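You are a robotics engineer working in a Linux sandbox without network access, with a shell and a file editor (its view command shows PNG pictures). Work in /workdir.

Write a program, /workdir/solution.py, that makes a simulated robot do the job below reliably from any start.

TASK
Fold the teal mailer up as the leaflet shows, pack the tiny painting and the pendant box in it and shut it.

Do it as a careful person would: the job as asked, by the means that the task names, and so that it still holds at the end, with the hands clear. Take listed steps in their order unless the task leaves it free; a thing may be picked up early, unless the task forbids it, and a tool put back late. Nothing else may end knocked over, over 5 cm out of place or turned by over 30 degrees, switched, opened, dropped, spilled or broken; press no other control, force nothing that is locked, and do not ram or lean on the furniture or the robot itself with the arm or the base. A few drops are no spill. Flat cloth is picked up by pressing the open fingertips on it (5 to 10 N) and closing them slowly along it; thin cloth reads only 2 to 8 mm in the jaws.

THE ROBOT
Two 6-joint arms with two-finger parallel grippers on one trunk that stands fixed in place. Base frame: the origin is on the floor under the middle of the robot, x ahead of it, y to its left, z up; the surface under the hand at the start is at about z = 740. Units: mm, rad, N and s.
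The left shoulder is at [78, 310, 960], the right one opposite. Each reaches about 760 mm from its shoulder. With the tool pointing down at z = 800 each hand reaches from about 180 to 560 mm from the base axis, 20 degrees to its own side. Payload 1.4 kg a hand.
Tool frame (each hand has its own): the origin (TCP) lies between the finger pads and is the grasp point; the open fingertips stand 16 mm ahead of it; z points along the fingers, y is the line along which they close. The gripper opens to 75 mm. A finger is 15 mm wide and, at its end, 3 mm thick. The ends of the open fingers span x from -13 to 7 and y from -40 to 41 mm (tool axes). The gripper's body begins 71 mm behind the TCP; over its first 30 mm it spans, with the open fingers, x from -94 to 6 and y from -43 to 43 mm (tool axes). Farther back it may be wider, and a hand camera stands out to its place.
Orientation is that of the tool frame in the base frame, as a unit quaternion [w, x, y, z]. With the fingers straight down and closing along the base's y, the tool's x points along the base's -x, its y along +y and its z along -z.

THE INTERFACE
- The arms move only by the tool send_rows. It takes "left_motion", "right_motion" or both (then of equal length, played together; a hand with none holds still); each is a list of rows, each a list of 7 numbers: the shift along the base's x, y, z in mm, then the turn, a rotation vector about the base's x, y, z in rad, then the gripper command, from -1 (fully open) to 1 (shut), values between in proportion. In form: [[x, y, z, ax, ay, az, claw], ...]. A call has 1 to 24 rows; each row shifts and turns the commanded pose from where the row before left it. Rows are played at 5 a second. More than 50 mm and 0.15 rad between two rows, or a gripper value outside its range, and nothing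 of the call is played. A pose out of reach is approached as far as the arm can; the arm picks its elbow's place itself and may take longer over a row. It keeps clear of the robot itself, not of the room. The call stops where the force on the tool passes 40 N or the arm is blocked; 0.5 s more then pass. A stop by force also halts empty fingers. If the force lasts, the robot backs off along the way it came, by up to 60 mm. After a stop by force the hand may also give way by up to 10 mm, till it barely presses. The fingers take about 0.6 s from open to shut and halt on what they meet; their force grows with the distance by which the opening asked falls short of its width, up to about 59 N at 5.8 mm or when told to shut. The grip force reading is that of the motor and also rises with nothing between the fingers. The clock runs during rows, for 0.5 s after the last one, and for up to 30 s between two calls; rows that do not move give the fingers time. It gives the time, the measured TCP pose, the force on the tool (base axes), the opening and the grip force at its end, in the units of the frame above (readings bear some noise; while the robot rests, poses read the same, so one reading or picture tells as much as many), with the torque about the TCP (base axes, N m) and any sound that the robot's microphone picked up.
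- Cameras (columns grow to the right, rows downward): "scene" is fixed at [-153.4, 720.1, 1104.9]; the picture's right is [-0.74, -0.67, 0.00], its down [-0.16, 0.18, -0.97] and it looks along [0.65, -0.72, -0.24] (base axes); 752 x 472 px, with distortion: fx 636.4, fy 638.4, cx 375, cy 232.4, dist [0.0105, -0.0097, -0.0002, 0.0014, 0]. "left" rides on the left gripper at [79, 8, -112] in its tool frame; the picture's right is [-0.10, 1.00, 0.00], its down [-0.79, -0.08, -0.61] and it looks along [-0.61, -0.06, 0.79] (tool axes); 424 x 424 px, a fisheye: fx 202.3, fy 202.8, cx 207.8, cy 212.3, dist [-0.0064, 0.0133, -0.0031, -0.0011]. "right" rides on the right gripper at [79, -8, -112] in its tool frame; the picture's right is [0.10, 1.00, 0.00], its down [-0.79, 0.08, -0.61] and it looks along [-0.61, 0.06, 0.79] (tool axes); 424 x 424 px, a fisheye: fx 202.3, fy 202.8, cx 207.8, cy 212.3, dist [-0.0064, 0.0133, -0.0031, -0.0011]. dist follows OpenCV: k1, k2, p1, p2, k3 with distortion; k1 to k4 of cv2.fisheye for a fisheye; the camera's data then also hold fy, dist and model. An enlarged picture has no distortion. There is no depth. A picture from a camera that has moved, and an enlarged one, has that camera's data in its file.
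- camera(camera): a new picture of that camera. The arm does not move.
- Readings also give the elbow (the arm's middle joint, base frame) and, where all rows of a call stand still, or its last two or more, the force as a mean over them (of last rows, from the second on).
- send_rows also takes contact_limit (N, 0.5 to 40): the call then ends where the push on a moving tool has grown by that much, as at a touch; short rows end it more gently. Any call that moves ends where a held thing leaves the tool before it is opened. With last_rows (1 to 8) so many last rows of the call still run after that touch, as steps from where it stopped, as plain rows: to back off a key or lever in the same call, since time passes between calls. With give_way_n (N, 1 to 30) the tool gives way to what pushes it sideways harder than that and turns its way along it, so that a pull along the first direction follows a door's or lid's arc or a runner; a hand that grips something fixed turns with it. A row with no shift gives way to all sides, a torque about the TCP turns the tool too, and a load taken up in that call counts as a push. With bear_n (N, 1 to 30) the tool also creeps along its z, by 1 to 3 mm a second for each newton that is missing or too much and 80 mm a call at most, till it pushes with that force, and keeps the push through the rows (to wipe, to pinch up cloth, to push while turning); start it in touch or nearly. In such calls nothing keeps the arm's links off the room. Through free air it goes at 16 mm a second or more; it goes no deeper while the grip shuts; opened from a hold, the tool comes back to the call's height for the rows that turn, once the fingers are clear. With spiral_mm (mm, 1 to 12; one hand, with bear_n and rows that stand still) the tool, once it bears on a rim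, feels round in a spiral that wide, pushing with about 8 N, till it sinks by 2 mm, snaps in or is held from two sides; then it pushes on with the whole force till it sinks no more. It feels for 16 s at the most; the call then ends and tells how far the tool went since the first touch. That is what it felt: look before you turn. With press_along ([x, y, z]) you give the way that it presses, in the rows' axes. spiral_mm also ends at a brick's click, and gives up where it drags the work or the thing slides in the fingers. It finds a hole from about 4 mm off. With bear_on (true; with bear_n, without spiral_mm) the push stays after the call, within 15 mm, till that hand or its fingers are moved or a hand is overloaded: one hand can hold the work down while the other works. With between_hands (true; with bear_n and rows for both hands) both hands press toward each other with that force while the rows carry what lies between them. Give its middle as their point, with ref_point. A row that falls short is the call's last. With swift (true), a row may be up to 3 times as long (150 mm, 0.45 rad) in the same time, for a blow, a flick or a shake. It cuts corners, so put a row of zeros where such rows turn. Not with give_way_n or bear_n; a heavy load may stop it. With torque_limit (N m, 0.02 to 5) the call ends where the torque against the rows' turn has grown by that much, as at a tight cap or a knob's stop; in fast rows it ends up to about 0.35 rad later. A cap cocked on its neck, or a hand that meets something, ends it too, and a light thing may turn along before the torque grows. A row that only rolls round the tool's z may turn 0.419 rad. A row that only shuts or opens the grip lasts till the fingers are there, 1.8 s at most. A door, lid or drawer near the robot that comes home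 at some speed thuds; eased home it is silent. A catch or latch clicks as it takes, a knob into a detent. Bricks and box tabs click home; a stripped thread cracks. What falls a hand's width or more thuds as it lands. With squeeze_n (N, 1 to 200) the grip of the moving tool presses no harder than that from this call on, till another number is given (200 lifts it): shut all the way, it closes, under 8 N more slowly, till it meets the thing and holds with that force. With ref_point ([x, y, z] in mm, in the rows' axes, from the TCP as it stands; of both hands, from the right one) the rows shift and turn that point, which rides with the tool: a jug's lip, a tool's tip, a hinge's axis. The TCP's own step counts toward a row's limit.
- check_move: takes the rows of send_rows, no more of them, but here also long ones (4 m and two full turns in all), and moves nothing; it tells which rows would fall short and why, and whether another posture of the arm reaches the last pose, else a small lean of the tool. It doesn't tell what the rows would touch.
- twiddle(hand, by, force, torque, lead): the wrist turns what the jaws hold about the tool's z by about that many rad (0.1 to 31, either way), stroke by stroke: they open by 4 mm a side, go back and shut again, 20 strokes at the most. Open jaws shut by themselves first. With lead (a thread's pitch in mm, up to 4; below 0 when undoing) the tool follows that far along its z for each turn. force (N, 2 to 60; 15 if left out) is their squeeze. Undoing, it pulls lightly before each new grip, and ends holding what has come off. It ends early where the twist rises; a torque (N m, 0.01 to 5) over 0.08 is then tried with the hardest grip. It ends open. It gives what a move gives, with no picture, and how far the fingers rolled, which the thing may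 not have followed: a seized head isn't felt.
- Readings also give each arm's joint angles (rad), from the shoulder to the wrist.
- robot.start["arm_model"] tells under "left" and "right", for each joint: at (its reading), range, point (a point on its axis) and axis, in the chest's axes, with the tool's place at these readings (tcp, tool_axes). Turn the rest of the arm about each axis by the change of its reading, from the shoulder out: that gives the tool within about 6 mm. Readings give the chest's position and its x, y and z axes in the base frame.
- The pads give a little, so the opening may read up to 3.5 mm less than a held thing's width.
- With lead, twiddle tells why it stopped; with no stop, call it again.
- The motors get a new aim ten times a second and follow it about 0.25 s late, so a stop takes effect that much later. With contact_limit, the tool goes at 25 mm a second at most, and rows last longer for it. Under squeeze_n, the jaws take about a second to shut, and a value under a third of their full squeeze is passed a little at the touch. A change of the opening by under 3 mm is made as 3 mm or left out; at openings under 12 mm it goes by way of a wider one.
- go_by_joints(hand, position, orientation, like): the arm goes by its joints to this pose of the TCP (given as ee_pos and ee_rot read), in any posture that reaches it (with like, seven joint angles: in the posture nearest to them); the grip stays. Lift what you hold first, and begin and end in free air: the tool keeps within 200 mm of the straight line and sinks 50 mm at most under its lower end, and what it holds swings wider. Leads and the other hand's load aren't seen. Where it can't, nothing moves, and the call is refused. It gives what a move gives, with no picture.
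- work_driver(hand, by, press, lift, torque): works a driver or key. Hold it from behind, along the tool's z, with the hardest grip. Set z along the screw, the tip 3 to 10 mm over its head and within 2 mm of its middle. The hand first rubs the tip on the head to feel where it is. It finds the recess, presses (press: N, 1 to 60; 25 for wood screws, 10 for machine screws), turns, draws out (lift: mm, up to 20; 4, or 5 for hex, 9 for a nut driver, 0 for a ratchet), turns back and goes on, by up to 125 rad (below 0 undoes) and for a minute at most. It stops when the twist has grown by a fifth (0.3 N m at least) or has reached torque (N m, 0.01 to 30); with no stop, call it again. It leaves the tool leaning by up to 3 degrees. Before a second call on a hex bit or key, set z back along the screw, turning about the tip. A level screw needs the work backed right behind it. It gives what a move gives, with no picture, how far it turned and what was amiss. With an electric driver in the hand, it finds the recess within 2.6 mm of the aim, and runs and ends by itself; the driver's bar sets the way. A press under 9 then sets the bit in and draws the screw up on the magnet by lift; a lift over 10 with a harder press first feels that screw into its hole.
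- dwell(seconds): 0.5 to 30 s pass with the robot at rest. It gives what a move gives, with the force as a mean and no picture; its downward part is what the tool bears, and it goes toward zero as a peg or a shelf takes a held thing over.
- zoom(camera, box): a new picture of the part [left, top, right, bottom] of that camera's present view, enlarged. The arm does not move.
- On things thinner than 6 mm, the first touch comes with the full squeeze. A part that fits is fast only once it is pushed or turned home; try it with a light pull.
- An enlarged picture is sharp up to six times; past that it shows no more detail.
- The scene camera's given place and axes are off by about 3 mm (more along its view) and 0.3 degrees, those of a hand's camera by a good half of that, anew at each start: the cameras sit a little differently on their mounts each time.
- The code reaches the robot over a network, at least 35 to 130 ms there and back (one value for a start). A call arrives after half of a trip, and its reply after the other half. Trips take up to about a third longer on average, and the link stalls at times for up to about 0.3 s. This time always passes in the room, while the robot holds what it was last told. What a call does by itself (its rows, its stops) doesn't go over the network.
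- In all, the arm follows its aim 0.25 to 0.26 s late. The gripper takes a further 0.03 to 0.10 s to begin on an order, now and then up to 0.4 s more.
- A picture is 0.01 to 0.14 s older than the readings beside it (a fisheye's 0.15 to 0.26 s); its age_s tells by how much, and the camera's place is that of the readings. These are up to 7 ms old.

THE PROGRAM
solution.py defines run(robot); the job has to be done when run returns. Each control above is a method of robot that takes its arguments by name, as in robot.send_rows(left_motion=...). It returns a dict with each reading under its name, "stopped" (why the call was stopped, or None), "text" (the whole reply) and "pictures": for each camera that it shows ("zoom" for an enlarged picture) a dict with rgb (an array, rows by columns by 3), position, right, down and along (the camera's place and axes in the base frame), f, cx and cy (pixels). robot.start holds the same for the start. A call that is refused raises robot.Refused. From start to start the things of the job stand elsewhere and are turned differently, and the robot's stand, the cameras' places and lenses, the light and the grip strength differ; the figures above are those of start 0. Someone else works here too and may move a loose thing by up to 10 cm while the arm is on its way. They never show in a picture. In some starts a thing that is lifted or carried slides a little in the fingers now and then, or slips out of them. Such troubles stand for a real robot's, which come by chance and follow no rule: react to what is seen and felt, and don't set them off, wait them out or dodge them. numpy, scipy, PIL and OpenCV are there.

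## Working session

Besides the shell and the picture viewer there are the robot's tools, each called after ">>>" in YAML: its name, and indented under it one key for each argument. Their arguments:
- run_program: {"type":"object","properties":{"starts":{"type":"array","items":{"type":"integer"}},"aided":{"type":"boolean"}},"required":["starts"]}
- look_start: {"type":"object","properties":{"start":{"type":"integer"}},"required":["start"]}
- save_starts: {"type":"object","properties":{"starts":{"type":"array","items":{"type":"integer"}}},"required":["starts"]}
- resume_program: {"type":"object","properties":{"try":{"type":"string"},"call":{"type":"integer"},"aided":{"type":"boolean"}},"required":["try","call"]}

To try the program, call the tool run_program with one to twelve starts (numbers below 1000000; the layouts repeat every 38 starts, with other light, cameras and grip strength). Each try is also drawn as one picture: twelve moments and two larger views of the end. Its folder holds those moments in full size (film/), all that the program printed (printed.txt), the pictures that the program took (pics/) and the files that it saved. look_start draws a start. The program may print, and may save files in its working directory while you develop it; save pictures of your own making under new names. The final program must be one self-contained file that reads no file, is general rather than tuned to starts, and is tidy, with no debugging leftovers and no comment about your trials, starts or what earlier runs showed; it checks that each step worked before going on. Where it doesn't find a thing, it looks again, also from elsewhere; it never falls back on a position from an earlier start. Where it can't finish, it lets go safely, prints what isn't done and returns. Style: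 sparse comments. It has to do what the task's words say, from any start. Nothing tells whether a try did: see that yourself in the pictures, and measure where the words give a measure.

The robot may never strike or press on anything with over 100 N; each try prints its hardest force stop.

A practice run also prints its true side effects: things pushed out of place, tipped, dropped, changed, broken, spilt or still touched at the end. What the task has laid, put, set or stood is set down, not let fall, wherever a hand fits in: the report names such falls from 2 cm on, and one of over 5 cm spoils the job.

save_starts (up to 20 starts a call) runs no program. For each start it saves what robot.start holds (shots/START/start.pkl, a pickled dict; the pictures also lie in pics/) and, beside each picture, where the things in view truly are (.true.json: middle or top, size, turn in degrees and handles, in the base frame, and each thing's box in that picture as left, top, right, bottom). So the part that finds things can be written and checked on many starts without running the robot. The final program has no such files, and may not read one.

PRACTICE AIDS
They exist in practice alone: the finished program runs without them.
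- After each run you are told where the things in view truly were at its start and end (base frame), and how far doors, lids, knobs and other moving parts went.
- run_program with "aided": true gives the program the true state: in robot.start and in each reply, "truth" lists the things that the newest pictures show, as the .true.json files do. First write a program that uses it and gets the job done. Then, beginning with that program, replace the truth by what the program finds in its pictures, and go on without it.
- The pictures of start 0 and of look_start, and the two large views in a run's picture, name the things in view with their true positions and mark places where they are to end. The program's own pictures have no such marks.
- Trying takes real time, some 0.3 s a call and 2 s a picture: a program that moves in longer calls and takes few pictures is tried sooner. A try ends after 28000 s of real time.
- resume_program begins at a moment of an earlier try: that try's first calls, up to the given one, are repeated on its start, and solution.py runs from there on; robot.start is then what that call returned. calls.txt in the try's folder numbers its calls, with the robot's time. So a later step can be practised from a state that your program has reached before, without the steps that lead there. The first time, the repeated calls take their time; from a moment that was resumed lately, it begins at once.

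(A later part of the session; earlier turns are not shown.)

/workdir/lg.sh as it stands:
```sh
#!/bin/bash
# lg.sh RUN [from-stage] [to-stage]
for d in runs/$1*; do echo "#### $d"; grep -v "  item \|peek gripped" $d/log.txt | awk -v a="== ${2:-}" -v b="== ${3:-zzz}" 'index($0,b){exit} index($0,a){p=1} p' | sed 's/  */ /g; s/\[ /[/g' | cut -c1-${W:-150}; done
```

>>> run_program:
  starts: [50,51,52,53,54,55]
  aided: true

```text
start 50: the program ran to its end; ended at 609 s after 346 calls; force stops 0; side effects: post box front is still touched; picture: runs/075_start50/film.png
truly, at the start (base frame, mm): teal mailer middle [459.0, -115.0, 741.0], turned -79.0 degrees; tiny painting middle [585.0, 183.0, 748.0], turned 168.0 degrees; teal mailer inside top [463.0, -114.0, 743.0], turned -79.0 degrees; pendant box middle [661.0, -369.0, 749.0], turned -34.0 degrees; teal mailer right inner wall middle [492.0, -295.0, 741.0], turned to 0.0 degrees (shut 90.0, open 0.0); teal mailer right front ear middle [398.0, -237.0, 741.0], turned to -0.0 degrees (shut 90.0, open 0.0); teal mailer right wall top middle [487.0, -263.0, 741.0], turned to 0.0 degrees (shut 90.0, open 0.0); teal mailer right outer wall middle [481.0, -231.0, 741.0], turned to -0.0 degrees (shut 90.0, open 0.0)
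truly, at the end (base frame, mm): teal mailer middle [416.0, 13.0, 741.0], turned -89.0 degrees; tiny painting middle [528.0, 404.0, 748.0], turned -180.0 degrees; teal mailer inside top [420.0, 13.0, 743.0], turned -89.0 degrees; pendant box middle [542.0, -435.0, 749.0], turned 0.0 degrees; teal mailer front wall middle [362.0, 12.0, 771.0], turned to 89.0 degrees (shut 90.0, open 0.0); teal mailer left front ear middle [359.0, 120.0, 770.0], turned to -1.0 degrees (shut 90.0, open 0.0); teal mailer right inner wall middle [420.0, -170.0, 742.0], turned to -0.0 degrees (shut 90.0, open 0.0); teal mailer left outer wall middle [414.0, 131.0, 742.0], turned to 0.7 degrees (shut 90.0, open 0.0); teal mailer right back ear middle [500.0, -94.0, 746.0], turned to -0.5 degrees (shut 90.0, open 0.0); teal mailer right wall top middle [420.0, -138.0, 742.0], turned to 0.0 degrees (shut 90.0, open 0.0); teal mailer right outer wall middle [419.0, -105.0, 742.0], turned to 0.2 degrees (shut 90.0, open 0.0); teal mailer left wall top middle [413.0, 164.0, 742.0], turned to 0.1 degrees (shut 90.0, open 0.0); teal mailer right lid wing middle [578.0, -82.0, 776.0], turned to -0.0 degrees (shut 90.0, open 0.0); teal mailer right front ear middle [387.0, -75.0, 770.0], turned to 83.0 degrees (shut 90.0, open 0.0); teal mailer back wall middle [500.0, 15.0, 747.0], turned to 10.6 degrees (shut 90.0, open 0.0); teal mailer left back ear middle [496.0, 123.0, 747.0], turned to 0.0 degrees (shut 90.0, open 0.0)
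truly, parts that move: teal mailer right inner wall turns from 90 (shut) to 0 (open) degrees: 0 at the start, 0 to 0 on the way, -0 at the end; teal mailer right front ear turns from 90 (shut) to 0 (open) degrees: -0 at the start, -4.1 to 139.8 on the way, 83 at the end; teal mailer right wall top turns from 90 (shut) to 0 (open) degrees: 0 at the start, 0 to 0 on the way, 0 at the end; teal mailer right outer wall turns from 90 (shut) to 0 (open) degrees: -0 at the start, -0 to 0.9 on the way, 0.2 at the end; teal mailer front wall turns from 90 (shut) to 0 (open) degrees: 0 at the start, 0 to 136.8 on the way, 89 at the end; teal mailer right back ear turns from 90 (shut) to 0 (open) degrees: 0 at the start, -7.1 to 0 on the way, -0.5 at the end; teal mailer left inner wall turns from 90 (shut) to 0 (open) degrees: 0 at the start, 0 to 0.1 on the way, 0.1 at the end; teal mailer back wall turns from 90 (shut) to 0 (open) degrees: -0 at the start, -0 to 137.9 on the way, 10.6 at the end
Trouble with the front wall: it did not come out right.
Trouble with the ears: an ear still stands out.
Trouble with the ears: an ear still stands out.

start 51: the program ran to its end; ended at 824 s after 556 calls; force stops 0; side effects: none; picture: runs/075_start51/film.png
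truly, at the start (base frame, mm): teal mailer middle [362.0, -147.0, 741.0], turned 35.0 degrees; tiny painting middle [460.0, 272.0, 748.0], turned -127.0 degrees; teal mailer inside top [360.0, -144.0, 743.0], turned 35.0 degrees; pendant box middle [520.0, -365.0, 749.0], turned 177.0 degrees; teal mailer left front ear middle [320.0, -277.0, 741.0], turned to -0.0 degrees (shut 90.0, open 0.0); teal mailer left inner wall middle [212.0, -252.0, 741.0], turned to 0.0 degrees (shut 90.0, open 0.0); teal mailer left wall top middle [239.0, -234.0, 741.0], turned to -0.0 degrees (shut 90.0, open 0.0); teal mailer left outer wall middle [265.0, -215.0, 741.0], turned to -0.0 degrees (shut 90.0, open 0.0); teal mailer front wall middle [410.0, -215.0, 741.0], turned to 0.0 degrees (shut 90.0, open 0.0)
truly, at the end (base frame, mm): teal mailer middle [432.0, -4.0, 741.0], turned -104.0 degrees; teal mailer right wall top middle [411.0, -87.0, 801.0], turned to 90.2 degrees (shut 90.0, open 0.0); teal mailer left wall top middle [453.0, 78.0, 801.0], turned to 89.4 degrees (shut 90.0, open 0.0); teal mailer right outer wall middle [411.0, -90.0, 771.0], turned to 89.5 degrees (shut 90.0, open 0.0); teal mailer left front ear middle [423.0, 86.0, 770.0], turned to 89.5 degrees (shut 90.0, open 0.0); teal mailer right lid wing middle [414.0, -80.0, 777.0], turned to 88.9 degrees (shut 90.0, open 0.0); teal mailer right inner wall middle [412.0, -83.0, 772.0], turned to 89.2 degrees (shut 90.0, open 0.0); teal mailer right front ear middle [382.0, -80.0, 770.0], turned to 89.5 degrees (shut 90.0, open 0.0); teal mailer left outer wall middle [454.0, 82.0, 771.0], turned to 89.5 degrees (shut 90.0, open 0.0); teal mailer left inner wall middle [452.0, 75.0, 772.0], turned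 to 89.9 degrees (shut 90.0, open 0.0); teal mailer left lid wing middle [452.0, 70.0, 777.0], turned to 88.9 degrees (shut 90.0, open 0.0); teal mailer lid middle [433.0, -5.0, 798.0], turned to 91.5 degrees (shut 90.0, open 0.0); teal mailer front wall middle [379.0, 9.0, 771.0], turned to 89.3 degrees (shut 90.0, open 0.0); teal mailer tuck flap middle [382.0, 8.0, 770.0], turned to 88.1 degrees (shut 90.0, open 0.0); teal mailer back wall middle [484.0, -17.0, 771.0], turned to 91.0 degrees (shut 90.0, open 0.0)
truly, parts that move: teal mailer left front ear turns from 90 (shut) to 0 (open) degrees: -0 at the start, -4.3 to 139.6 on the way, 89.5 at the end; teal mailer left inner wall turns from 90 (shut) to 0 (open) degrees: 0 at the start, 0 to 109.3 on the way, 89.9 at the end; teal mailer left wall top turns from 90 (shut) to 0 (open) degrees: -0 at the start, -0 to 99.4 on the way, 89.4 at the end; teal mailer left outer wall turns from 90 (shut) to 0 (open) degrees: -0 at the start, -0 to 90.4 on the way, 89.5 at the end; teal mailer front wall turns from 90 (shut) to 0 (open) degrees: 0 at the start, 0 to 136.9 on the way, 89.3 at the end; teal mailer right front ear turns from 90 (shut) to 0 (open) degrees: -0 at the start, -4.3 to 140 on the way, 89.5 at the end; teal mailer left back ear turns from 90 (shut) to 0 (open) degrees: 0 at the start, -10.4 to 133.6 on the way, 89.5 at the end; teal mailer back wall turns from 90 (shut) to 0 (open) degrees: -0 at the start, -0 to 139.8 on the way, 91 at the end

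start 52: the program ran to its end; ended at 831 s after 550 calls; force stops 0; side effects: none; picture: runs/075_start52/film.png
truly, at the start (base frame, mm): teal mailer middle [494.0, 26.0, 741.0], turned -179.0 degrees; tiny painting middle [358.0, 342.0, 748.0], turned 168.0 degrees; teal mailer inside top [494.0, 22.0, 743.0], turned -179.0 degrees; pendant box middle [413.0, -342.0, 749.0], turned -75.0 degrees; teal mailer right front ear middle [383.0, 106.0, 741.0], turned to -0.0 degrees (shut 90.0, open 0.0); teal mailer right inner wall middle [311.0, 22.0, 741.0], turned to 0.0 degrees (shut 90.0, open 0.0); teal mailer right lid wing middle [399.0, -142.0, 741.0], turned to 0.0 degrees (shut 90.0, open 0.0); teal mailer right wall top middle [343.0, 23.0, 741.0], turned to 0.0 degrees (shut 90.0, open 0.0); teal mailer right back ear middle [387.0, -59.0, 741.0], turned to 0.0 degrees (shut 90.0, open 0.0); teal mailer right outer wall middle [376.0, 23.0, 741.0], turned to -0.0 degrees (shut 90.0, open 0.0); teal mailer front wall middle [492.0, 109.0, 741.0], turned to 0.0 degrees (shut 90.0, open 0.0); teal mailer lid middle [498.0, -139.0, 741.0], turned to -0.0 degrees (shut 90.0, open 0.0); teal mailer tuck flap middle [500.0, -217.0, 741.0], turned to -0.0 degrees (shut 90.0, open 0.0); teal mailer back wall middle [496.0, -57.0, 741.0], turned to -0.0 degrees (shut 90.0, open 0.0); teal mailer left lid wing middle [597.0, -137.0, 741.0], turned to 0.0 degrees (shut 90.0, open 0.0); teal mailer left front ear middle [601.0, 111.0, 741.0], turned to -0.0 degrees (shut 90.0, open 0.0)
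truly, at the end (base frame, mm): teal mailer middle [431.0, 14.0, 741.0], turned -87.0 degrees; teal mailer left wall top middle [426.0, 99.0, 800.0], turned to 90.6 degrees (shut 90.0, open 0.0); teal mailer left outer wall middle [426.0, 103.0, 771.0], turned to 89.5 degrees (shut 90.0, open 0.0); teal mailer left lid wing middle [427.0, 92.0, 777.0], turned to 88.9 degrees (shut 90.0, open 0.0); teal mailer left inner wall middle [426.0, 96.0, 771.0], turned to 88.7 degrees (shut 90.0, open 0.0); teal mailer right wall top middle [436.0, -71.0, 800.0], turned to 91.9 degrees (shut 90.0, open 0.0); teal mailer right outer wall middle [437.0, -74.0, 771.0], turned to 89.5 degrees (shut 90.0, open 0.0); teal mailer right inner wall middle [436.0, -67.0, 771.0], turned to 87.4 degrees (shut 90.0, open 0.0); teal mailer right lid wing middle [437.0, -63.0, 777.0], turned to 88.9 degrees (shut 90.0, open 0.0); teal mailer lid middle [432.0, 14.0, 798.0], turned to 91.5 degrees (shut 90.0, open 0.0); teal mailer front wall middle [377.0, 11.0, 771.0], turned to 89.3 degrees (shut 90.0, open 0.0); teal mailer back wall middle [485.0, 18.0, 771.0], turned to 91.1 degrees (shut 90.0, open 0.0)
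truly, parts that move: teal mailer right front ear turns from 90 (shut) to 0 (open) degrees: -0 at the start, -4 to 141.3 on the way, 89.5 at the end; teal mailer right inner wall turns from 90 (shut) to 0 (open) degrees: 0 at the start, 0 to 108.5 on the way, 87.4 at the end; teal mailer right lid wing turns from 90 (shut) to 0 (open) degrees: 0 at the start, -0.1 to 101.3 on the way, 88.9 at the end; teal mailer right wall top turns from 90 (shut) to 0 (open) degrees: 0 at the start, 0 to 99.4 on the way, 91.9 at the end; teal mailer right back ear turns from 90 (shut) to 0 (open) degrees: 0 at the start, -6.3 to 135.5 on the way, 89.5 at the end; teal mailer right outer wall turns from 90 (shut) to 0 (open) degrees: -0 at the start, -0 to 90.4 on the way, 89.5 at the end; teal mailer front wall turns from 90 (shut) to 0 (open) degrees: 0 at the start, 0 to 136.6 on the way, 89.3 at the end; teal mailer lid turns from 90 (shut) to 0 (open) degrees: -0 at the start, -17.7 to 91.5 on the way, 91.5 at the end

start 53: the program ran to its end; ended at 897 s after 596 calls; force stops 0; side effects: none; picture: runs/075_start53/film.png
truly, at the start (base frame, mm): teal mailer middle [501.0, -78.0, 741.0], turned 137.0 degrees; tiny painting middle [358.0, 242.0, 748.0], turned -61.0 degrees; teal mailer inside top [499.0, -81.0, 743.0], turned 137.0 degrees; pendant box middle [554.0, -369.0, 749.0], turned 69.0 degrees; teal mailer right inner wall middle [368.0, 48.0, 741.0], turned to 0.0 degrees (shut 90.0, open 0.0); teal mailer right wall top middle [392.0, 25.0, 741.0], turned to 0.0 degrees (shut 90.0, open 0.0); teal mailer right outer wall middle [416.0, 3.0, 741.0], turned to -0.0 degrees (shut 90.0, open 0.0); teal mailer right back ear middle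 [366.0, -63.0, 741.0], turned to 0.0 degrees (shut 90.0, open 0.0); teal mailer right front ear middle [479.0, 56.0, 741.0], turned to -0.0 degrees (shut 90.0, open 0.0); teal mailer right lid wing middle [316.0, -131.0, 741.0], turned to 0.0 degrees (shut 90.0, open 0.0); teal mailer back wall middle [444.0, -139.0, 741.0], turned to -0.0 degrees (shut 90.0, open 0.0); teal mailer front wall middle [559.0, -18.0, 741.0], turned to 0.0 degrees (shut 90.0, open 0.0); teal mailer lid middle [388.0, -199.0, 741.0], turned to -0.0 degrees (shut 90.0, open 0.0); teal mailer tuck flap middle [334.0, -255.0, 741.0], turned to -0.0 degrees (shut 90.0, open 0.0); teal mailer left lid wing middle [459.0, -267.0, 741.0], turned to 0.0 degrees (shut 90.0, open 0.0); teal mailer left back ear middle [524.0, -213.0, 741.0], turned to 0.0 degrees (shut 90.0, open 0.0)
truly, at the end (base frame, mm): teal mailer middle [430.0, 6.0, 741.0], turned -85.0 degrees; teal mailer left wall top middle [423.0, 91.0, 801.0], turned to 88.8 degrees (shut 90.0, open 0.0); teal mailer right wall top middle [437.0, -79.0, 801.0], turned to 87.7 degrees (shut 90.0, open 0.0); teal mailer left outer wall middle [422.0, 94.0, 771.0], turned to 89.5 degrees (shut 90.0, open 0.0); teal mailer left inner wall middle [423.0, 87.0, 772.0], turned to 90.5 degrees (shut 90.0, open 0.0); teal mailer left lid wing middle [424.0, 83.0, 777.0], turned to 88.9 degrees (shut 90.0, open 0.0); teal mailer right outer wall middle [437.0, -83.0, 771.0], turned to 89.5 degrees (shut 90.0, open 0.0); teal mailer right inner wall middle [437.0, -75.0, 772.0], turned to 91.6 degrees (shut 90.0, open 0.0); teal mailer right lid wing middle [437.0, -71.0, 777.0], turned to 88.9 degrees (shut 90.0, open 0.0); teal mailer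 lid middle [430.0, 6.0, 798.0], turned to 91.5 degrees (shut 90.0, open 0.0); teal mailer front wall middle [376.0, 1.0, 771.0], turned to 89.3 degrees (shut 90.0, open 0.0); teal mailer tuck flap middle [379.0, 1.0, 770.0], turned to 88.1 degrees (shut 90.0, open 0.0); teal mailer back wall middle [483.0, 10.0, 771.0], turned to 91.0 degrees (shut 90.0, open 0.0)
truly, parts that move: teal mailer right inner wall turns from 90 (shut) to 0 (open) degrees: 0 at the start, 0 to 111.4 on the way, 91.6 at the end; teal mailer right wall top turns from 90 (shut) to 0 (open) degrees: 0 at the start, 0 to 99.4 on the way, 87.7 at the end; teal mailer right outer wall turns from 90 (shut) to 0 (open) degrees: -0 at the start, -0 to 90.4 on the way, 89.5 at the end; teal mailer right back ear turns from 90 (shut) to 0 (open) degrees: 0 at the start, -7.8 to 138.3 on the way, 89.5 at the end; teal mailer right front ear turns from 90 (shut) to 0 (open) degrees: -0 at the start, -6 to 143.1 on the way, 89.5 at the end; teal mailer right lid wing turns from 90 (shut) to 0 (open) degrees: 0 at the start, -0.4 to 100.3 on the way, 88.9 at the end; teal mailer back wall turns from 90 (shut) to 0 (open) degrees: -0 at the start, -0 to 138.6 on the way, 91 at the end; teal mailer front wall turns from 90 (shut) to 0 (open) degrees: 0 at the start, 0 to 137.7 on the way, 89.3 at the end

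start 54: the program ran to its end; ended at 829 s after 578 calls; force stops 0; side effects: none; picture: runs/075_start54/film.png
truly, at the start (base frame, mm): teal mailer middle [449.0, -36.0, 741.0], turned -144.0 degrees; tiny painting middle [431.0, 232.0, 748.0], turned -17.0 degrees; teal mailer inside top [452.0, -39.0, 743.0], turned -144.0 degrees; pendant box middle [391.0, -285.0, 749.0], turned 169.0 degrees; teal mailer front wall middle [400.0, 31.0, 741.0], turned to 0.0 degrees (shut 90.0, open 0.0); teal mailer right front ear middle [313.0, -33.0, 741.0], turned to -0.0 degrees (shut 90.0, open 0.0); teal mailer left front ear middle [489.0, 94.0, 741.0], turned to -0.0 degrees (shut 90.0, open 0.0); teal mailer right outer wall middle [354.0, -105.0, 741.0], turned to -0.0 degrees (shut 90.0, open 0.0); teal mailer left outer wall middle [545.0, 33.0, 741.0], turned to -0.0 degrees (shut 90.0, open 0.0); teal mailer right wall top middle [327.0, -125.0, 741.0], turned to 0.0 degrees (shut 90.0, open 0.0); teal mailer left wall top middle [571.0, 52.0, 741.0], turned to 0.0 degrees (shut 90.0, open 0.0); teal mailer right inner wall middle [301.0, -144.0, 741.0], turned to 0.0 degrees (shut 90.0, open 0.0); teal mailer left inner wall middle [598.0, 71.0, 741.0], turned to 0.0 degrees (shut 90.0, open 0.0); teal mailer back wall middle [498.0, -104.0, 741.0], turned to -0.0 degrees (shut 90.0, open 0.0); teal mailer right back ear middle [410.0, -166.0, 741.0], turned to 0.0 degrees (shut 90.0, open 0.0); teal mailer right lid wing middle [467.0, -228.0, 741.0], turned to 0.0 degrees (shut 90.0, open 0.0)
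truly, at the end (base frame, mm): teal mailer middle [454.0, 15.0, 741.0], turned -80.0 degrees; teal mailer left wall top middle [439.0, 99.0, 801.0], turned to 88.5 degrees (shut 90.0, open 0.0); teal mailer left outer wall middle [439.0, 102.0, 771.0], turned to 89.5 degrees (shut 90.0, open 0.0); teal mailer left inner wall middle [440.0, 95.0, 772.0], turned to 90.8 degrees (shut 90.0, open 0.0); teal mailer right wall top middle [469.0, -69.0, 801.0], turned to 88.1 degrees (shut 90.0, open 0.0); teal mailer right front ear middle [439.0, -74.0, 770.0], turned to 89.5 degrees (shut 90.0, open 0.0); teal mailer right outer wall middle [470.0, -72.0, 771.0], turned to 89.5 degrees (shut 90.0, open 0.0); teal mailer right inner wall middle [468.0, -65.0, 772.0], turned to 91.2 degrees (shut 90.0, open 0.0); teal mailer right lid wing middle [469.0, -61.0, 777.0], turned to 88.9 degrees (shut 90.0, open 0.0); teal mailer lid middle [455.0, 15.0, 798.0], turned to 91.5 degrees (shut 90.0, open 0.0); teal mailer front wall middle [401.0, 5.0, 771.0], turned to 89.4 degrees (shut 90.0, open 0.0); teal mailer tuck flap middle [404.0, 6.0, 770.0], turned to 88.0 degrees (shut 90.0, open 0.0); teal mailer back wall middle [507.0, 24.0, 771.0], turned to 91.0 degrees (shut 90.0, open 0.0)
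truly, parts that move: teal mailer front wall turns from 90 (shut) to 0 (open) degrees: 0 at the start, 0 to 136.5 on the way, 89.4 at the end; teal mailer right front ear turns from 90 (shut) to 0 (open) degrees: -0 at the start, -3.7 to 142.6 on the way, 89.5 at the end; teal mailer left front ear turns from 90 (shut) to 0 (open) degrees: -0 at the start, -3.7 to 139.3 on the way, 89.5 at the end; teal mailer right outer wall turns from 90 (shut) to 0 (open) degrees: -0 at the start, -0 to 90.4 on the way, 89.5 at the end; teal mailer left outer wall turns from 90 (shut) to 0 (open) degrees: -0 at the start, -0 to 90.4 on the way, 89.5 at the end; teal mailer right wall top turns from 90 (shut) to 0 (open) degrees: 0 at the start, 0 to 99.4 on the way, 88.1 at the end; teal mailer left wall top turns from 90 (shut) to 0 (open) degrees: 0 at the start, 0 to 98.2 on the way, 88.5 at the end; teal mailer right inner wall turns from 90 (shut) to 0 (open) degrees: 0 at the start, 0 to 111.2 on the way, 91.2 at the end

start 55: the program ran to its end; ended at 532 s after 325 calls; force stops 0; side effects: post box front is still touched; post box right front ear is still touched; picture: runs/075_start55/film.png
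truly, at the start (base frame, mm): teal mailer middle [474.0, 10.0, 741.0], turned 104.0 degrees; tiny painting middle [431.0, 354.0, 748.0], turned -124.0 degrees; teal mailer inside top [470.0, 9.0, 743.0], turned 104.0 degrees; pendant box middle [442.0, -279.0, 749.0], turned -39.0 degrees; teal mailer right lid wing middle [290.0, 67.0, 741.0], turned to 0.0 degrees (shut 90.0, open 0.0); teal mailer right back ear middle [369.0, 96.0, 741.0], turned to 0.0 degrees (shut 90.0, open 0.0); teal mailer right wall top middle [439.0, 157.0, 741.0], turned to 0.0 degrees (shut 90.0, open 0.0); teal mailer right inner wall middle [431.0, 188.0, 741.0], turned to 0.0 degrees (shut 90.0, open 0.0); teal mailer right outer wall middle [446.0, 125.0, 741.0], turned to -0.0 degrees (shut 90.0, open 0.0); teal mailer lid middle [313.0, -29.0, 741.0], turned to -0.0 degrees (shut 90.0, open 0.0); teal mailer back wall middle [393.0, -10.0, 741.0], turned to -0.0 degrees (shut 90.0, open 0.0); teal mailer tuck flap middle [238.0, -48.0, 741.0], turned to -0.0 degrees (shut 90.0, open 0.0); teal mailer right front ear middle [528.0, 135.0, 741.0], turned to -0.0 degrees (shut 90.0, open 0.0); teal mailer left lid wing middle [336.0, -125.0, 741.0], turned to 0.0 degrees (shut 90.0, open 0.0); teal mailer front wall middle [555.0, 30.0, 741.0], turned to 0.0 degrees (shut 90.0, open 0.0); teal mailer left back ear middle [420.0, -115.0, 741.0], turned to 0.0 degrees (shut 90.0, open 0.0)
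truly, at the end (base frame, mm): teal mailer middle [415.0, 5.0, 741.0], turned -86.0 degrees; tiny painting middle [518.0, 399.0, 748.0], turned -180.0 degrees; pendant box middle [514.0, -398.0, 749.0], turned 0.0 degrees; teal mailer right front ear middle [390.0, -83.0, 770.0], turned to 88.3 degrees (shut 90.0, open 0.0); teal mailer front wall middle [360.0, 1.0, 771.0], turned to 88.7 degrees (shut 90.0, open 0.0); teal mailer right back ear middle [457.0, -85.0, 772.0], turned to 70.5 degrees (shut 90.0, open 0.0); teal mailer right outer wall middle [423.0, -113.0, 742.0], turned to 0.2 degrees (shut 90.0, open 0.0); teal mailer left front ear middle [377.0, 93.0, 770.0], turned to 76.0 degrees (shut 90.0, open 0.0); teal mailer right wall top middle [426.0, -146.0, 742.0], turned to -0.0 degrees (shut 90.0, open 0.0); teal mailer left back ear middle [443.0, 92.0, 772.0], turned to 90.8 degrees (shut 90.0, open 0.0); teal mailer left outer wall middle [406.0, 123.0, 742.0], turned to 0.1 degrees (shut 90.0, open 0.0); teal mailer right inner wall middle [428.0, -178.0, 742.0], turned to 0.0 degrees (shut 90.0, open 0.0); teal mailer right lid wing middle [479.0, -89.0, 853.0], turned to 0.0 degrees (shut 90.0, open 0.0); teal mailer back wall middle [473.0, 9.0, 771.0], turned to 82.7 degrees (shut 90.0, open 0.0); teal mailer left wall top middle [404.0, 155.0, 742.0], turned to 0.0 degrees (shut 90.0, open 0.0); teal mailer lid middle [472.0, 9.0, 852.0], turned to 11.7 degrees (shut 90.0, open 0.0)
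truly, parts that move: teal mailer right lid wing turns from 90 (shut) to 0 (open) degrees: 0 at the start, 0 to 0 on the way, 0 at the end; teal mailer right back ear turns from 90 (shut) to 0 (open) degrees: 0 at the start, -8.3 to 119.5 on the way, 70.5 at the end; teal mailer right wall top turns from 90 (shut) to 0 (open) degrees: 0 at the start, 0 to 0 on the way, -0 at the end; teal mailer right inner wall turns from 90 (shut) to 0 (open) degrees: 0 at the start, 0 to 0 on the way, 0 at the end; teal mailer right outer wall turns from 90 (shut) to 0 (open) degrees: -0 at the start, -0 to 0.6 on the way, 0.2 at the end; teal mailer lid turns from 90 (shut) to 0 (open) degrees: -0 at the start, -0 to 33.2 on the way, 11.7 at the end; teal mailer back wall turns from 90 (shut) to 0 (open) degrees: -0 at the start, -0 to 138.8 on the way, 82.7 at the end; teal mailer tuck flap turns from 90 (shut) to 0 (open) degrees: -0 at the start, -2.8 to 6.5 on the way, -1.3 at the end
Trouble with the ears: the arms are in each other's way.
Trouble with the first side wall: the fingers did not get round both ears.
```

```bash
cd /workdir && W=170 ./lg.sh 075_start50 lift_lid; W=170 ./lg.sh 075_start55 fold_first
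```

```text
#### runs/075_start50
110 == lift_lid_end t=136
115 look [398, -65, -2] t0 | err 0.3 0.8 -0.1 
123 peek flicked d[-0 -2 0] t0 back=4 lid=37 tuck=7 | L[2 190 117] e[2 -3 2] w75 R[4 -24 2] e[4 -4 -3] w0
129 look [398, -65, -2] t0 back=-0 lid=10 tuck=1 | err -0.1 1.7 0.1 
130 == fold_back t=160
134 peek in d[0 -3 -0] t0 back=10 lid=36 | L[0 125 25] e[0 1 -3] w0 R[4 -27 1] e[4 -6 -4] w0
137 peek pressed d[1 -6 -1] t0 be+=-2 back=136 be-=-2 lid=11 | L[-2 8 45] e[-2 -5 11] w0 R[2 -28 2] e[3 -7 -3] w0
144 look [399, -70, -3] t0 back=82 lid=17 | err -0.1 -0.0 -0.0 
145 == fold_front t=200
151 peek rocked d[-1 20 0] t6 back=69 tuck=-2 | L[2 126 174] e[2 5 -1] w2 R[-31 -153 40] e[-1 -3 0] w0
161 look [397, -55, -3] t0 back=78 | err 2.2 1.8 -0.1 
167 peek pressed d[-2 -1 0] t0 | L[15 15 5] e[10 3 0] w0 R[-19 -17 26] e[6 3 -9] w0
175 look [393, -51, -3] t0 | err 0.9 1.1 -0.1 
175 trouble it did not come out right
187 look [389, -44, -8] t0 back=72 | err -1.0 0.7 -0.2 
188 == fold_front t=279
194 peek rocked d[4 11 1] t21 back=69 | L[0 156 158] e[0 4 -2] w2 R[-32 -151 38] e[-2 -1 -2] w0
204 look [388, -38, -8] t5 | err -0.6 -0.5 -0.2 front+13 back-6
210 peek pressed d[-0 0 0] t0 front=135 lid=15 | L[14 15 4] e[9 3 -1] w0 R[-24 -22 32] e[1 -2 -2] w0
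218 look [382, -34, -8] t0 front=81 | err 1.3 2.1 -0.5 
219 == fold_first_ears t=343
228 look [411, -1, -89] t0 front=88 | err -0.4 0.9 -0.6 
232 peek ear d[-1 3 2] t0 back=62 | L[40 -57 28] e[4 -1 -6] w2 R[60 32 28] e[0 -3 3] w0
238 look [410, 3, -88] t0 | err -0.0 -0.6 -0.6 
242 peek ear d[0 1 1] t0 fe+=139 | L[38 -55 28] e[4 -1 -6] w2 R[60 -23 25] e[0 6 4] w0
248 look [410, 3, -89] t0 fe+=83 | err -0.3 -0.0 0.3 
252 peek ear d[0 2 1] t0 front=90 back=42 | L[39 -56 28] e[5 -1 -6] w2 R[59 36 29] e[-1 -3 2] w0
258 look [410, 5, -88] t0 | err 0.7 -1.0 -0.1 
TROUBLE an ear still stands out fold_first_ears:1766 fold_ears:1592 require:23
259 peek trouble d[-1 1 0] t0 | L[38 -55 28] e[5 0 -5] w2 R[177 43 68] e[3 -1 2] w0
259 trouble an ear still stands out
272 look [410, 6, -88] t0 | err 0.6 0.8 -0.5 
273 == fold_first_ears t=456
281 look [409, 5, -89] t0 front=88 | err 0.6 0.4 0.2 
285 peek ear d[-1 2 1] t0 back=22 | L[36 -54 32] e[0 0 -1] w2 R[59 45 34] e[-1 -4 3] w0
291 look [409, 7, -88] t0 be-=-0 | err 1.4 0.2 -0.4 
295 peek ear d[-1 1 0] t0 back=14 | L[35 -55 32] e[0 0 -1] w2 R[58 58 35] e[-2 -2 4] w0
301 look [409, 8, -88] t0 | err 1.2 0.3 -0.2 
TROUBLE an ear still stands out fold_first_ears:1766 fold_ears:1592 require:23
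302 peek trouble d[-1 -0 0] t0 | L[34 -55 32] e[0 0 -2] w2 R[177 68 64] e[2 -3 2] w0
302 trouble an ear still stands out
315 look [410, 9, -88] t16 front=80 be+=-0 | err 15.9 0.9 -0.1 front-12
316 == fold_first_ears t=541
325 look [410, 6, -89] t0 front=88 back=18 | err 0.9 1.3 -0.3 
329 peek ear d[-2 1 0] t0 back=12 | L[34 -57 27] e[5 -1 -7] w2 R[58 61 35] e[-2 -1 4] w0
335 look [409, 8, -89] t0 | err 1.3 0.3 -0.1 
339 peek ear d[-2 1 0] t0 | L[34 -57 27] e[5 -1 -7] w2 R[59 62 33] e[-1 -2 4] w0
345 look [408, 9, -89] t0 | err 1.4 0.0 -0.0 
TROUBLE an ear still stands out fold_first_ears:1766 fold_ears:1592 require:23
346 peek trouble d[-1 -0 0] t0 | L[33 -56 27] e[6 -1 -6] w2 R[177 76 62] e[3 -1 3] w0
STOPPED 346
#### runs/075_start55
176 == fold_first_ears t=250
186 look [409, 1, -90] t1 front=88 | err -0.2 -5.4 0.0 
190 peek ear d[-12 5 1] t0 back=72 front=91 be-=151 | R[37 -64 23] e[6 -10 -11] w2 L[61 24 18] e[1 -8 -4] w0
196 look [398, 1, -89] t0 be-=91 | err -0.3 -0.3 -0.2 
198 TEXT left hand out of reach, approached as far as the arm can: row 2 (row 2: the arm would meet the robot's body; short by 19.0 mm and 0.0 rad)
TROUBLE the arms are in each other's way fold_first_ears:1766 fold_ears:1591 fold_ear:1574 go:967
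199 peek trouble d[0 0 0] t0 | R[42 -53 22] e[0 0 0] w2 L[144 -80 66] e[0 0 0] w0
199 trouble the arms are in each other's way
212 look [401, 0, -88] t0 | err -0.5 -0.0 -0.2 
213 == fold_first_ears t=313
221 look [396, 0, -89] t0 | err 0.5 -1.9 -0.3 
225 peek ear d[-1 2 0] t0 fe-=137 | R[38 -54 26] e[4 -4 -7] w2 L[60 -21 20] e[0 8 0] w0
231 look [396, 0, -89] t0 fe-=82 | err 0.7 -1.9 -0.4 
237 look [396, -1, -89] t0 front=81 | err -1.1 -2.0 -0.1 
238 == fold_second_ears t=357
247 look [414, -5, -89] t0 front=88 | err -1.6 -0.4 -0.0 
251 peek ear d[3 4 1] t0 | R[63 28 24] e[3 -7 0] w0 L[44 -55 31] e[3 2 -2] w2
257 look [415, -1, -88] t0 | err -2.0 -1.0 0.1 
261 peek ear d[2 1 -0] t0 fe+=147 | R[60 -29 23] e[0 0 2] w0 L[42 -55 31] e[3 1 -2] w2
267 look [414, -1, -88] t0 fe+=88 | err -1.0 -1.1 -0.2 
268 TEXT right hand out of reach, approached as far as the arm can: row 5 (row 5: joint 4 at its end (1 is at the shoulder); short by 3.0 mm and 0.017 rad)
271 peek ear d[1 2 0] t0 be+=118 back=75 | R[64 22 32] e[4 -13 7] w0 L[43 -55 31] e[4 2 -2] w2
277 look [414, 0, -88] t0 be+=70 | err -1.2 -1.7 0.0 
278 == stand_walls_up t=452
285 peek pulled d[5 2 -0] t0 be+=90 back=85 | R[83 27 39] e[-3 -11 8] w3 L[42 -52 31] e[3 5 -2] w2
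TROUBLE the fingers did not get round both ears stand_walls_up:1778 clasp:1657 require:23
290 peek trouble d[5 1 -0] t0 be+=70 back=82 | R[84 6 32] e[-1 -10 5] w3 L[41 -52 31] e[3 4 -2] w2
290 trouble the fingers did not get round both ears
303 look [415, 1, -86] t0 fe-=76 | err 0.9 -0.8 -0.6 
304 == fold_second_ears t=496
312 look [416, 1, -86] t0 back=80 | err -1.3 0.1 -0.2 
313 == stand_walls_up t=507
320 peek pulled d[3 2 0] t0 be+=90 back=88 | R[83 25 35] e[-4 -12 -2] w3 L[33 -53 32] e[-1 1 -2] w2
TROUBLE the fingers did not get round both ears stand_walls_up:1778 clasp:1657 require:23
325 peek trouble d[3 2 0] t0 be+=70 back=83 | R[83 7 26] e[-2 -9 -1] w3 L[33 -53 32] e[-1 0 -2] w2
STOPPED 325
```

View /workdir/runs/075_start52/film.png

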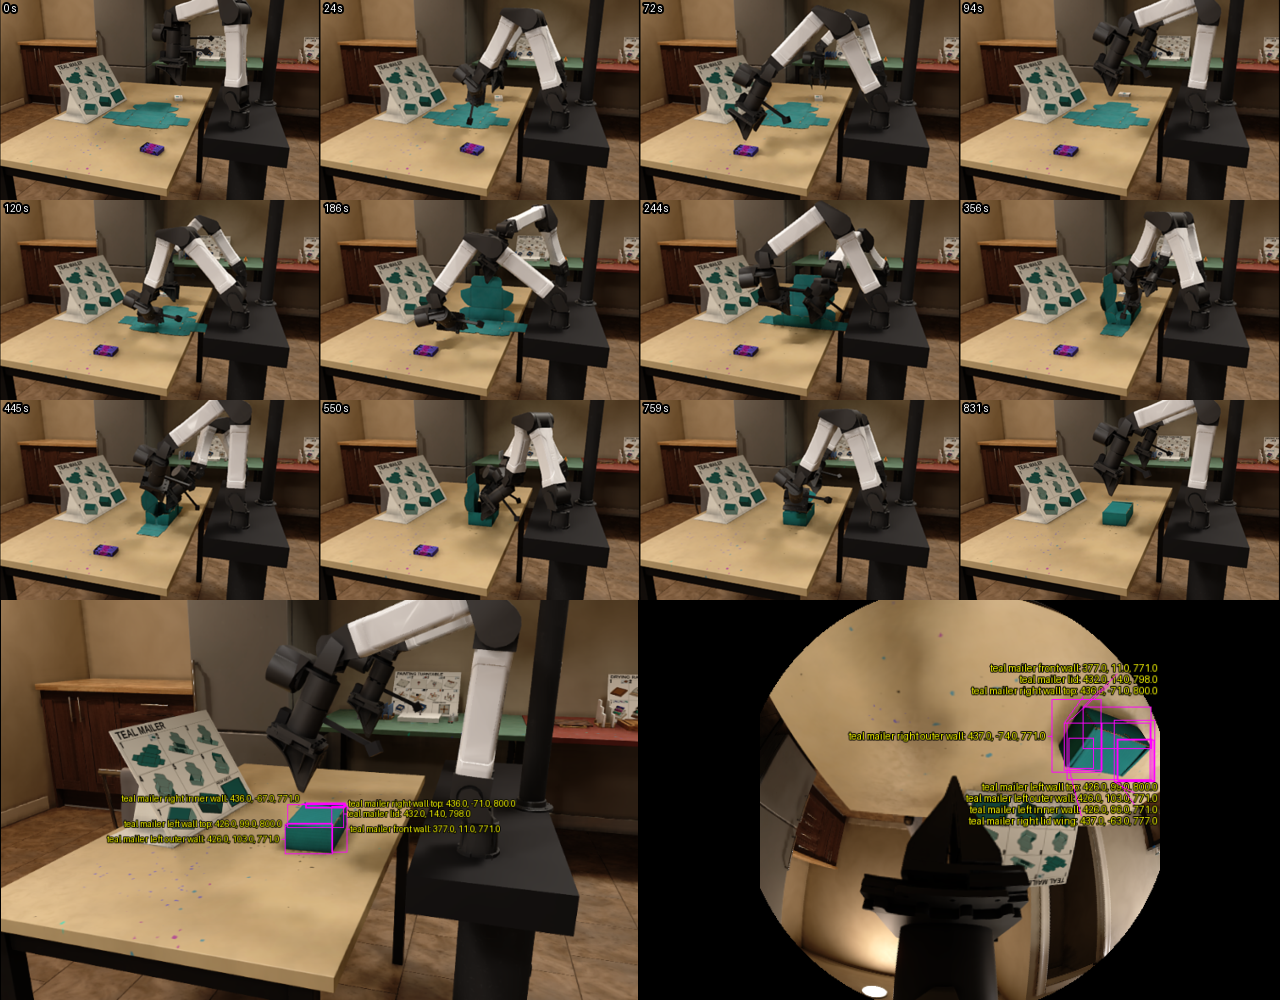

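```bash
cd /workdir
W=150 ./lg.sh 075_start51 lift_lid
```

```text
#### runs/075_start51
109 == lift_lid_end t=125
114 look [402, -61, -1] t0 | err 1.2 0.7 -0.0 
122 peek flicked d[-1 -2 0] t0 back=6 tuck=7 lid=35 | L[1 189 119] e[1 -4 4] w75 R[4 -24 2] e[4 -4 -3] w0
128 look [402, -62, -1] t0 back=-0 tuck=1 lid=9 | err 1.5 1.1 0.2 
129 == fold_back t=149
133 peek in d[-0 -1 -0] t0 back=12 lid=35 | L[1 125 24] e[1 2 -4] w0 R[4 -24 2] e[4 -5 -3] w0
136 peek pressed d[1 -4 -1] t0 be-=-6 back=138 be+=-6 lid=10 | L[1 7 43] e[1 -6 9] w0 R[3 -26 2] e[3 -7 -3] w0
143 look [403, -65, -2] t0 be-=-1 back=84 be+=-1 lid=16 | err 1.5 -0.9 0.3 
144 == fold_front t=188
150 peek rocked d[1 8 1] t10 back=70 | L[0 121 175] e[0 3 -1] w2 R[-30 -152 39] e[0 -2 -1] w0
160 look [404, -56, -2] t3 back=81 | err 1.5 0.5 -0.0 front+11 back-3
166 peek pressed d[-2 1 1] t0 front=135 back=79 | L[12 16 5] e[7 4 0] w0 R[-26 -22 32] e[-1 -1 -2] w0
174 look [399, -51, -2] t0 front=81 tuck=-1 | err 2.2 2.5 0.3 
175 == fold_first_ears t=251
185 look [408, -1, -90] t0 front=88 | err 0.4 1.3 0.3 
189 peek ear d[-6 -1 -0] t0 back=75 be+=138 | L[40 -59 26] e[4 -5 -7] w2 R[61 26 17] e[1 -6 -5] w0
195 look [402, -1, -90] t0 be+=83 | err 2.6 1.2 -0.1 
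199 peek ear d[-3 -1 0] t0 front=90 fe+=140 | L[39 -55 26] e[4 -5 -8] w2 R[60 -24 21] e[0 5 1] w0
205 look [402, -1, -90] t0 fe+=83 | err 0.7 0.9 -0.1 
211 look [403, -1, -91] t0 front=82 | err 0.6 1.6 0.4 
212 == fold_second_ears t=324
220 look [402, 0, -90] t0 front=87 | err 0.6 1.2 -0.4 
224 peek ear d[-2 -2 1] t0 be-=133 | L[61 29 18] e[1 -5 -6] w0 R[37 -55 33] e[1 -1 0] w2
230 look [401, -1, -90] t0 be-=79 | err 2.5 0.5 0.2 
234 peek ear d[-1 -1 -0] t0 fe-=138 | L[60 -23 23] e[0 6 1] w0 R[35 -55 33] e[2 1 0] w2
240 look [402, -2, -90] t0 fe-=83 | err 2.1 0.9 -0.3 
241 == stand_walls_up t=391
248 peek pulled d[-2 0 0] t0 be-=90 back=87 | L[85 28 37] e[-1 4 3] w3 R[34 -55 33] e[1 1 0] w2
256 look [402, -1, -90] t0 fe-=89 back=83 | err 2.7 1.4 -0.2 
258 peek wiped d[-3 -1 0] t0 back=89 | L[83 11 20] e[0 -2 -1] w3 R[36 -55 33] e[2 1 0] w2
262 look [402, -1, -90] t0 back=90 | err 1.9 0.6 -0.2 lid+3
265 peek clasped d[-2 -1 0] t0 | L[84 10 18] e[0 0 0] w2 R[36 -55 33] e[2 1 -1] w2
271 look [402, -2, -90] t0 | err 1.7 1.5 -0.2 
274 peek lid back d[2 -3 3] t0 fe-=88 be-=88 lid=-24 | L[84 11 19] e[-1 0 0] w3 R[58 85 129] e[-2 -7 -4] w0
280 look [406, -4, -87] t0 lid=-3 | err 2.2 0.6 -0.6 
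281 == close_first_side t=447
285 peek lifted d[-7 3 -0] t7 | L[93 10 31] e[3 -1 -5] w2 R[239 -16 12] e[-1 -1 -2] w0
288 peek side 20 d[-6 0 -1] t1 o+=14 t+=7 i+=6 | L[85 10 20] e[-1 -1 1] w2 R[186 -16 29] e[0 -1 -3] w0
293 look [399, -1, -91] t0 fe-=91 fe+=89 be-=91 o+=84 be+=89 | err 2.7 1.2 -0.4 
295 peek rolled d[-5 -0 -1] t0 o+=89 t+=78 i+=12 | L[84 10 18] e[0 -1 0] w3 R[71 -12 55] e[-6 -2 3] w66
299 peek floor d[-4 1 -1] t0 t+=98 i+=50 | L[84 11 19] e[0 0 0] w3 R[69 -8 8] e[-7 2 2] w41
302 peek pinched d[-3 2 -1] t0 t+=71 i+=109 | L[85 11 19] e[1 0 0] w3 R[82 -6 7] e[-3 4 1] w9
306 TEXT heard: click, click
309 peek seated d[-3 -0 -1] t0 t+=81 i+=99 | L[84 11 19] e[0 0 0] w3 R[84 -11 8] e[-2 -1 -3] w10
316 look [399, 0, -92] t0 | err 3.3 2.9 0.5 
329 look [400, -2, -92] t0 fe-=83 t+=88 i+=92 | err 0.7 1.5 0.3 
330 == close_second_side t=509
341 look [399, -1, -91] t0 | err 0.9 2.2 -0.1 
345 peek lifted d[-2 -7 0] t11 | L[239 -15 13] e[-1 0 -1] w1 R[96 -7 30] e[3 1 0] w9
348 peek side 20 d[-3 -2 0] t1 i-=8 t-=9 o-=15 | L[188 -15 27] e[2 0 -4] w1 R[85 -10 29] e[-1 -2 -1] w9
353 look [396, -2, -91] t0 fe-=89 i-=5 t-=6 o-=87 be-=89 | err 2.5 0.4 0.3 
355 peek rolled d[-3 -0 -0] t0 i-=12 t-=80 o-=90 | L[72 -12 53] e[-4 -2 1] w66 R[84 -9 29] e[0 -2 -1] w9
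359 peek floor d[-3 -0 -0] t0 i-=48 t-=99 back=88 | L[70 -8 8] e[-6 2 1] w41 R[83 -9 29] e[0 -2 -1] w9
362 peek pinched d[-2 -2 -0] t0 i-=109 t-=71 | L[85 -6 7] e[0 4 1] w9 R[84 -9 29] e[1 -2 -1] w9
366 TEXT heard: click, click
369 peek seated d[-2 -2 -1] t0 i-=101 t-=80 | L[84 -11 24] e[-1 -2 13] w9 R[85 -9 29] e[1 -2 -1] w9
376 look [397, -4, -91] t0 | err 3.2 1.8 -0.3 
389 look [396, -3, -92] t0 i-=90 t-=90 front=89 | err 1.6 1.3 0.5 
390 == pack t=586
403 look [396, -3, -92] t0 | err 3.0 1.9 0.3 
406 peek over d[-3 -2 -0] t0 | L[30 -5 83] e[-1 -2 0] w51 R[300 -10 203] e[1 0 3] w0
409 peek set d[-3 1 -1] t0 | L[31 7 9] e[0 0 0] w59 R[300 -10 203] e[1 0 3] w0
423 look [396, 0, -93] t0 | err 4.9 1.0 0.0 
426 peek over d[-5 -1 -0] t0 | L[220 -66 161] e[4 -4 1] w0 R[28 -5 83] e[-3 -2 0] w47
429 peek set d[-6 -2 -0] t0 | L[220 -66 161] e[4 -4 1] w0 R[31 6 9] e[0 -1 0] w55
435 look [395, -1, -93] t0 | err 4.7 0.6 0.4 
436 == crease_wings t=651
440 peek pinched d[-5 -2 -0] t1 lid=-1 | L[100 50 116] e[-1 -4 -2] w3 R[100 51 117] e[-1 -3 -1] w3
444 peek wings d[-4 1 -0] t0 w+=103 w-=18 | L[102 43 115] e[3 -3 -4] w3 R[69 30 116] e[-2 -1 -3] w3
447 peek wings d[-4 -8 1] t0 w+=47 lid=1 w-=102 | L[67 28 114] e[-4 -3 -5] w3 R[99 35 115] e[5 -2 -4] w3
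450 peek wings d[-5 0 -0] t0 w+=57 w-=58 | L[92 30 114] e[2 -4 -5] w3 R[89 29 114] e[-1 -4 -4] w3
452 == crease_tuck t=689
459 peek tuck held d[-5 -1 -1] t0 back=91 lid=13 | L[36 20 181] e[1 -2 -4] w2 R[89 17 111] e[-1 -2 0] w3
461 peek tuck d[-2 0 -0] t8 tuck=95 lid=-7 | L[34 72 165] e[-1 2 3] w2 R[89 56 120] e[-1 -1 -2] w4
464 peek tuck d[-7 -1 -0] t0 tuck=60 lid=12 | L[34 10 170] e[-1 1 0] w2 R[90 17 111] e[1 -5 -2] w3
477 look [395, -1, -94] t0 w+=60 t+=90 tuck=55 lid=3 w-=57 i+=89 | err 2.7 1.0 -0.6 
478 == shut_lid t=735
482 peek forks d[-3 -1 1] t0 tuck=84 lid=13 | L[84 11 132] e[1 0 0] w75 R[84 10 131] e[1 -1 -1] w75
484 peek forks d[2 -3 1] t0 w+=96 tuck=80 lid=16 w-=93 | L[54 7 131] e[1 -4 -2] w75 R[54 7 130] e[0 -4 -3] w75
486 peek forks d[11 -3 1] t0 tuck=75 lid=44 w-=98 | L[55 -31 106] e[-4 -7 0] w54 R[56 -29 107] e[-3 -5 0] w53
491 look [416, -3, -95] t0 w+=88 lid=42 w-=88 | err 4.7 1.7 0.4 
497 look [418, -1, -95] t0 tuck=72 | err 2.9 1.5 -0.2 
503 look [418, -2, -95] t0 | err 2.0 2.5 0.0 
509 look [418, -2, -95] t0 | err 2.8 1.4 0.2 
514 peek bent d[4 -2 -3] t0 tuck=96 lid=44 | L[8 5 116] e[12 -5 1] w73 R[85 -14 62] e[1 -3 -2] w0
518 look [425, -3, -98] t0 | err 3.4 0.8 0.1 
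524 peek entered d[7 -5 -6] t0 tuck=113 lid=53 | L[2 -11 97] e[4 18 7] w43 R[84 -16 62] e[0 -2 -2] w0
528 look [435, -7, -104] t0 | err 1.5 0.0 0.2 tuck+4
532 peek entered d[-1 -0 -0] t0 tuck=110 lid=70 | L[5 -28 75] e[7 8 5] w44 R[82 -16 62] e[0 -1 -2] w0
536 look [435, -7, -104] t0 | err 2.9 0.3 -0.3 tuck+9
538 peek freed d[-3 -1 0] t0 tuck=103 | L[4 -33 79] e[0 15 -2] w75 R[83 -16 63] e[0 -1 -1] w0
540 peek lowered d[-3 -0 0] t0 tuck=96 lid=83 | L[3 -38 68] e[-1 14 4] w75 R[83 -17 62] e[0 -1 -2] w0
547 look [435, -7, -104] t0 tuck=94 lid=85 | err 2.4 2.6 0.1 
556 look [435, -7, -104] t0 | err 3.8 1.4 -0.1 
END 556 t=824
```

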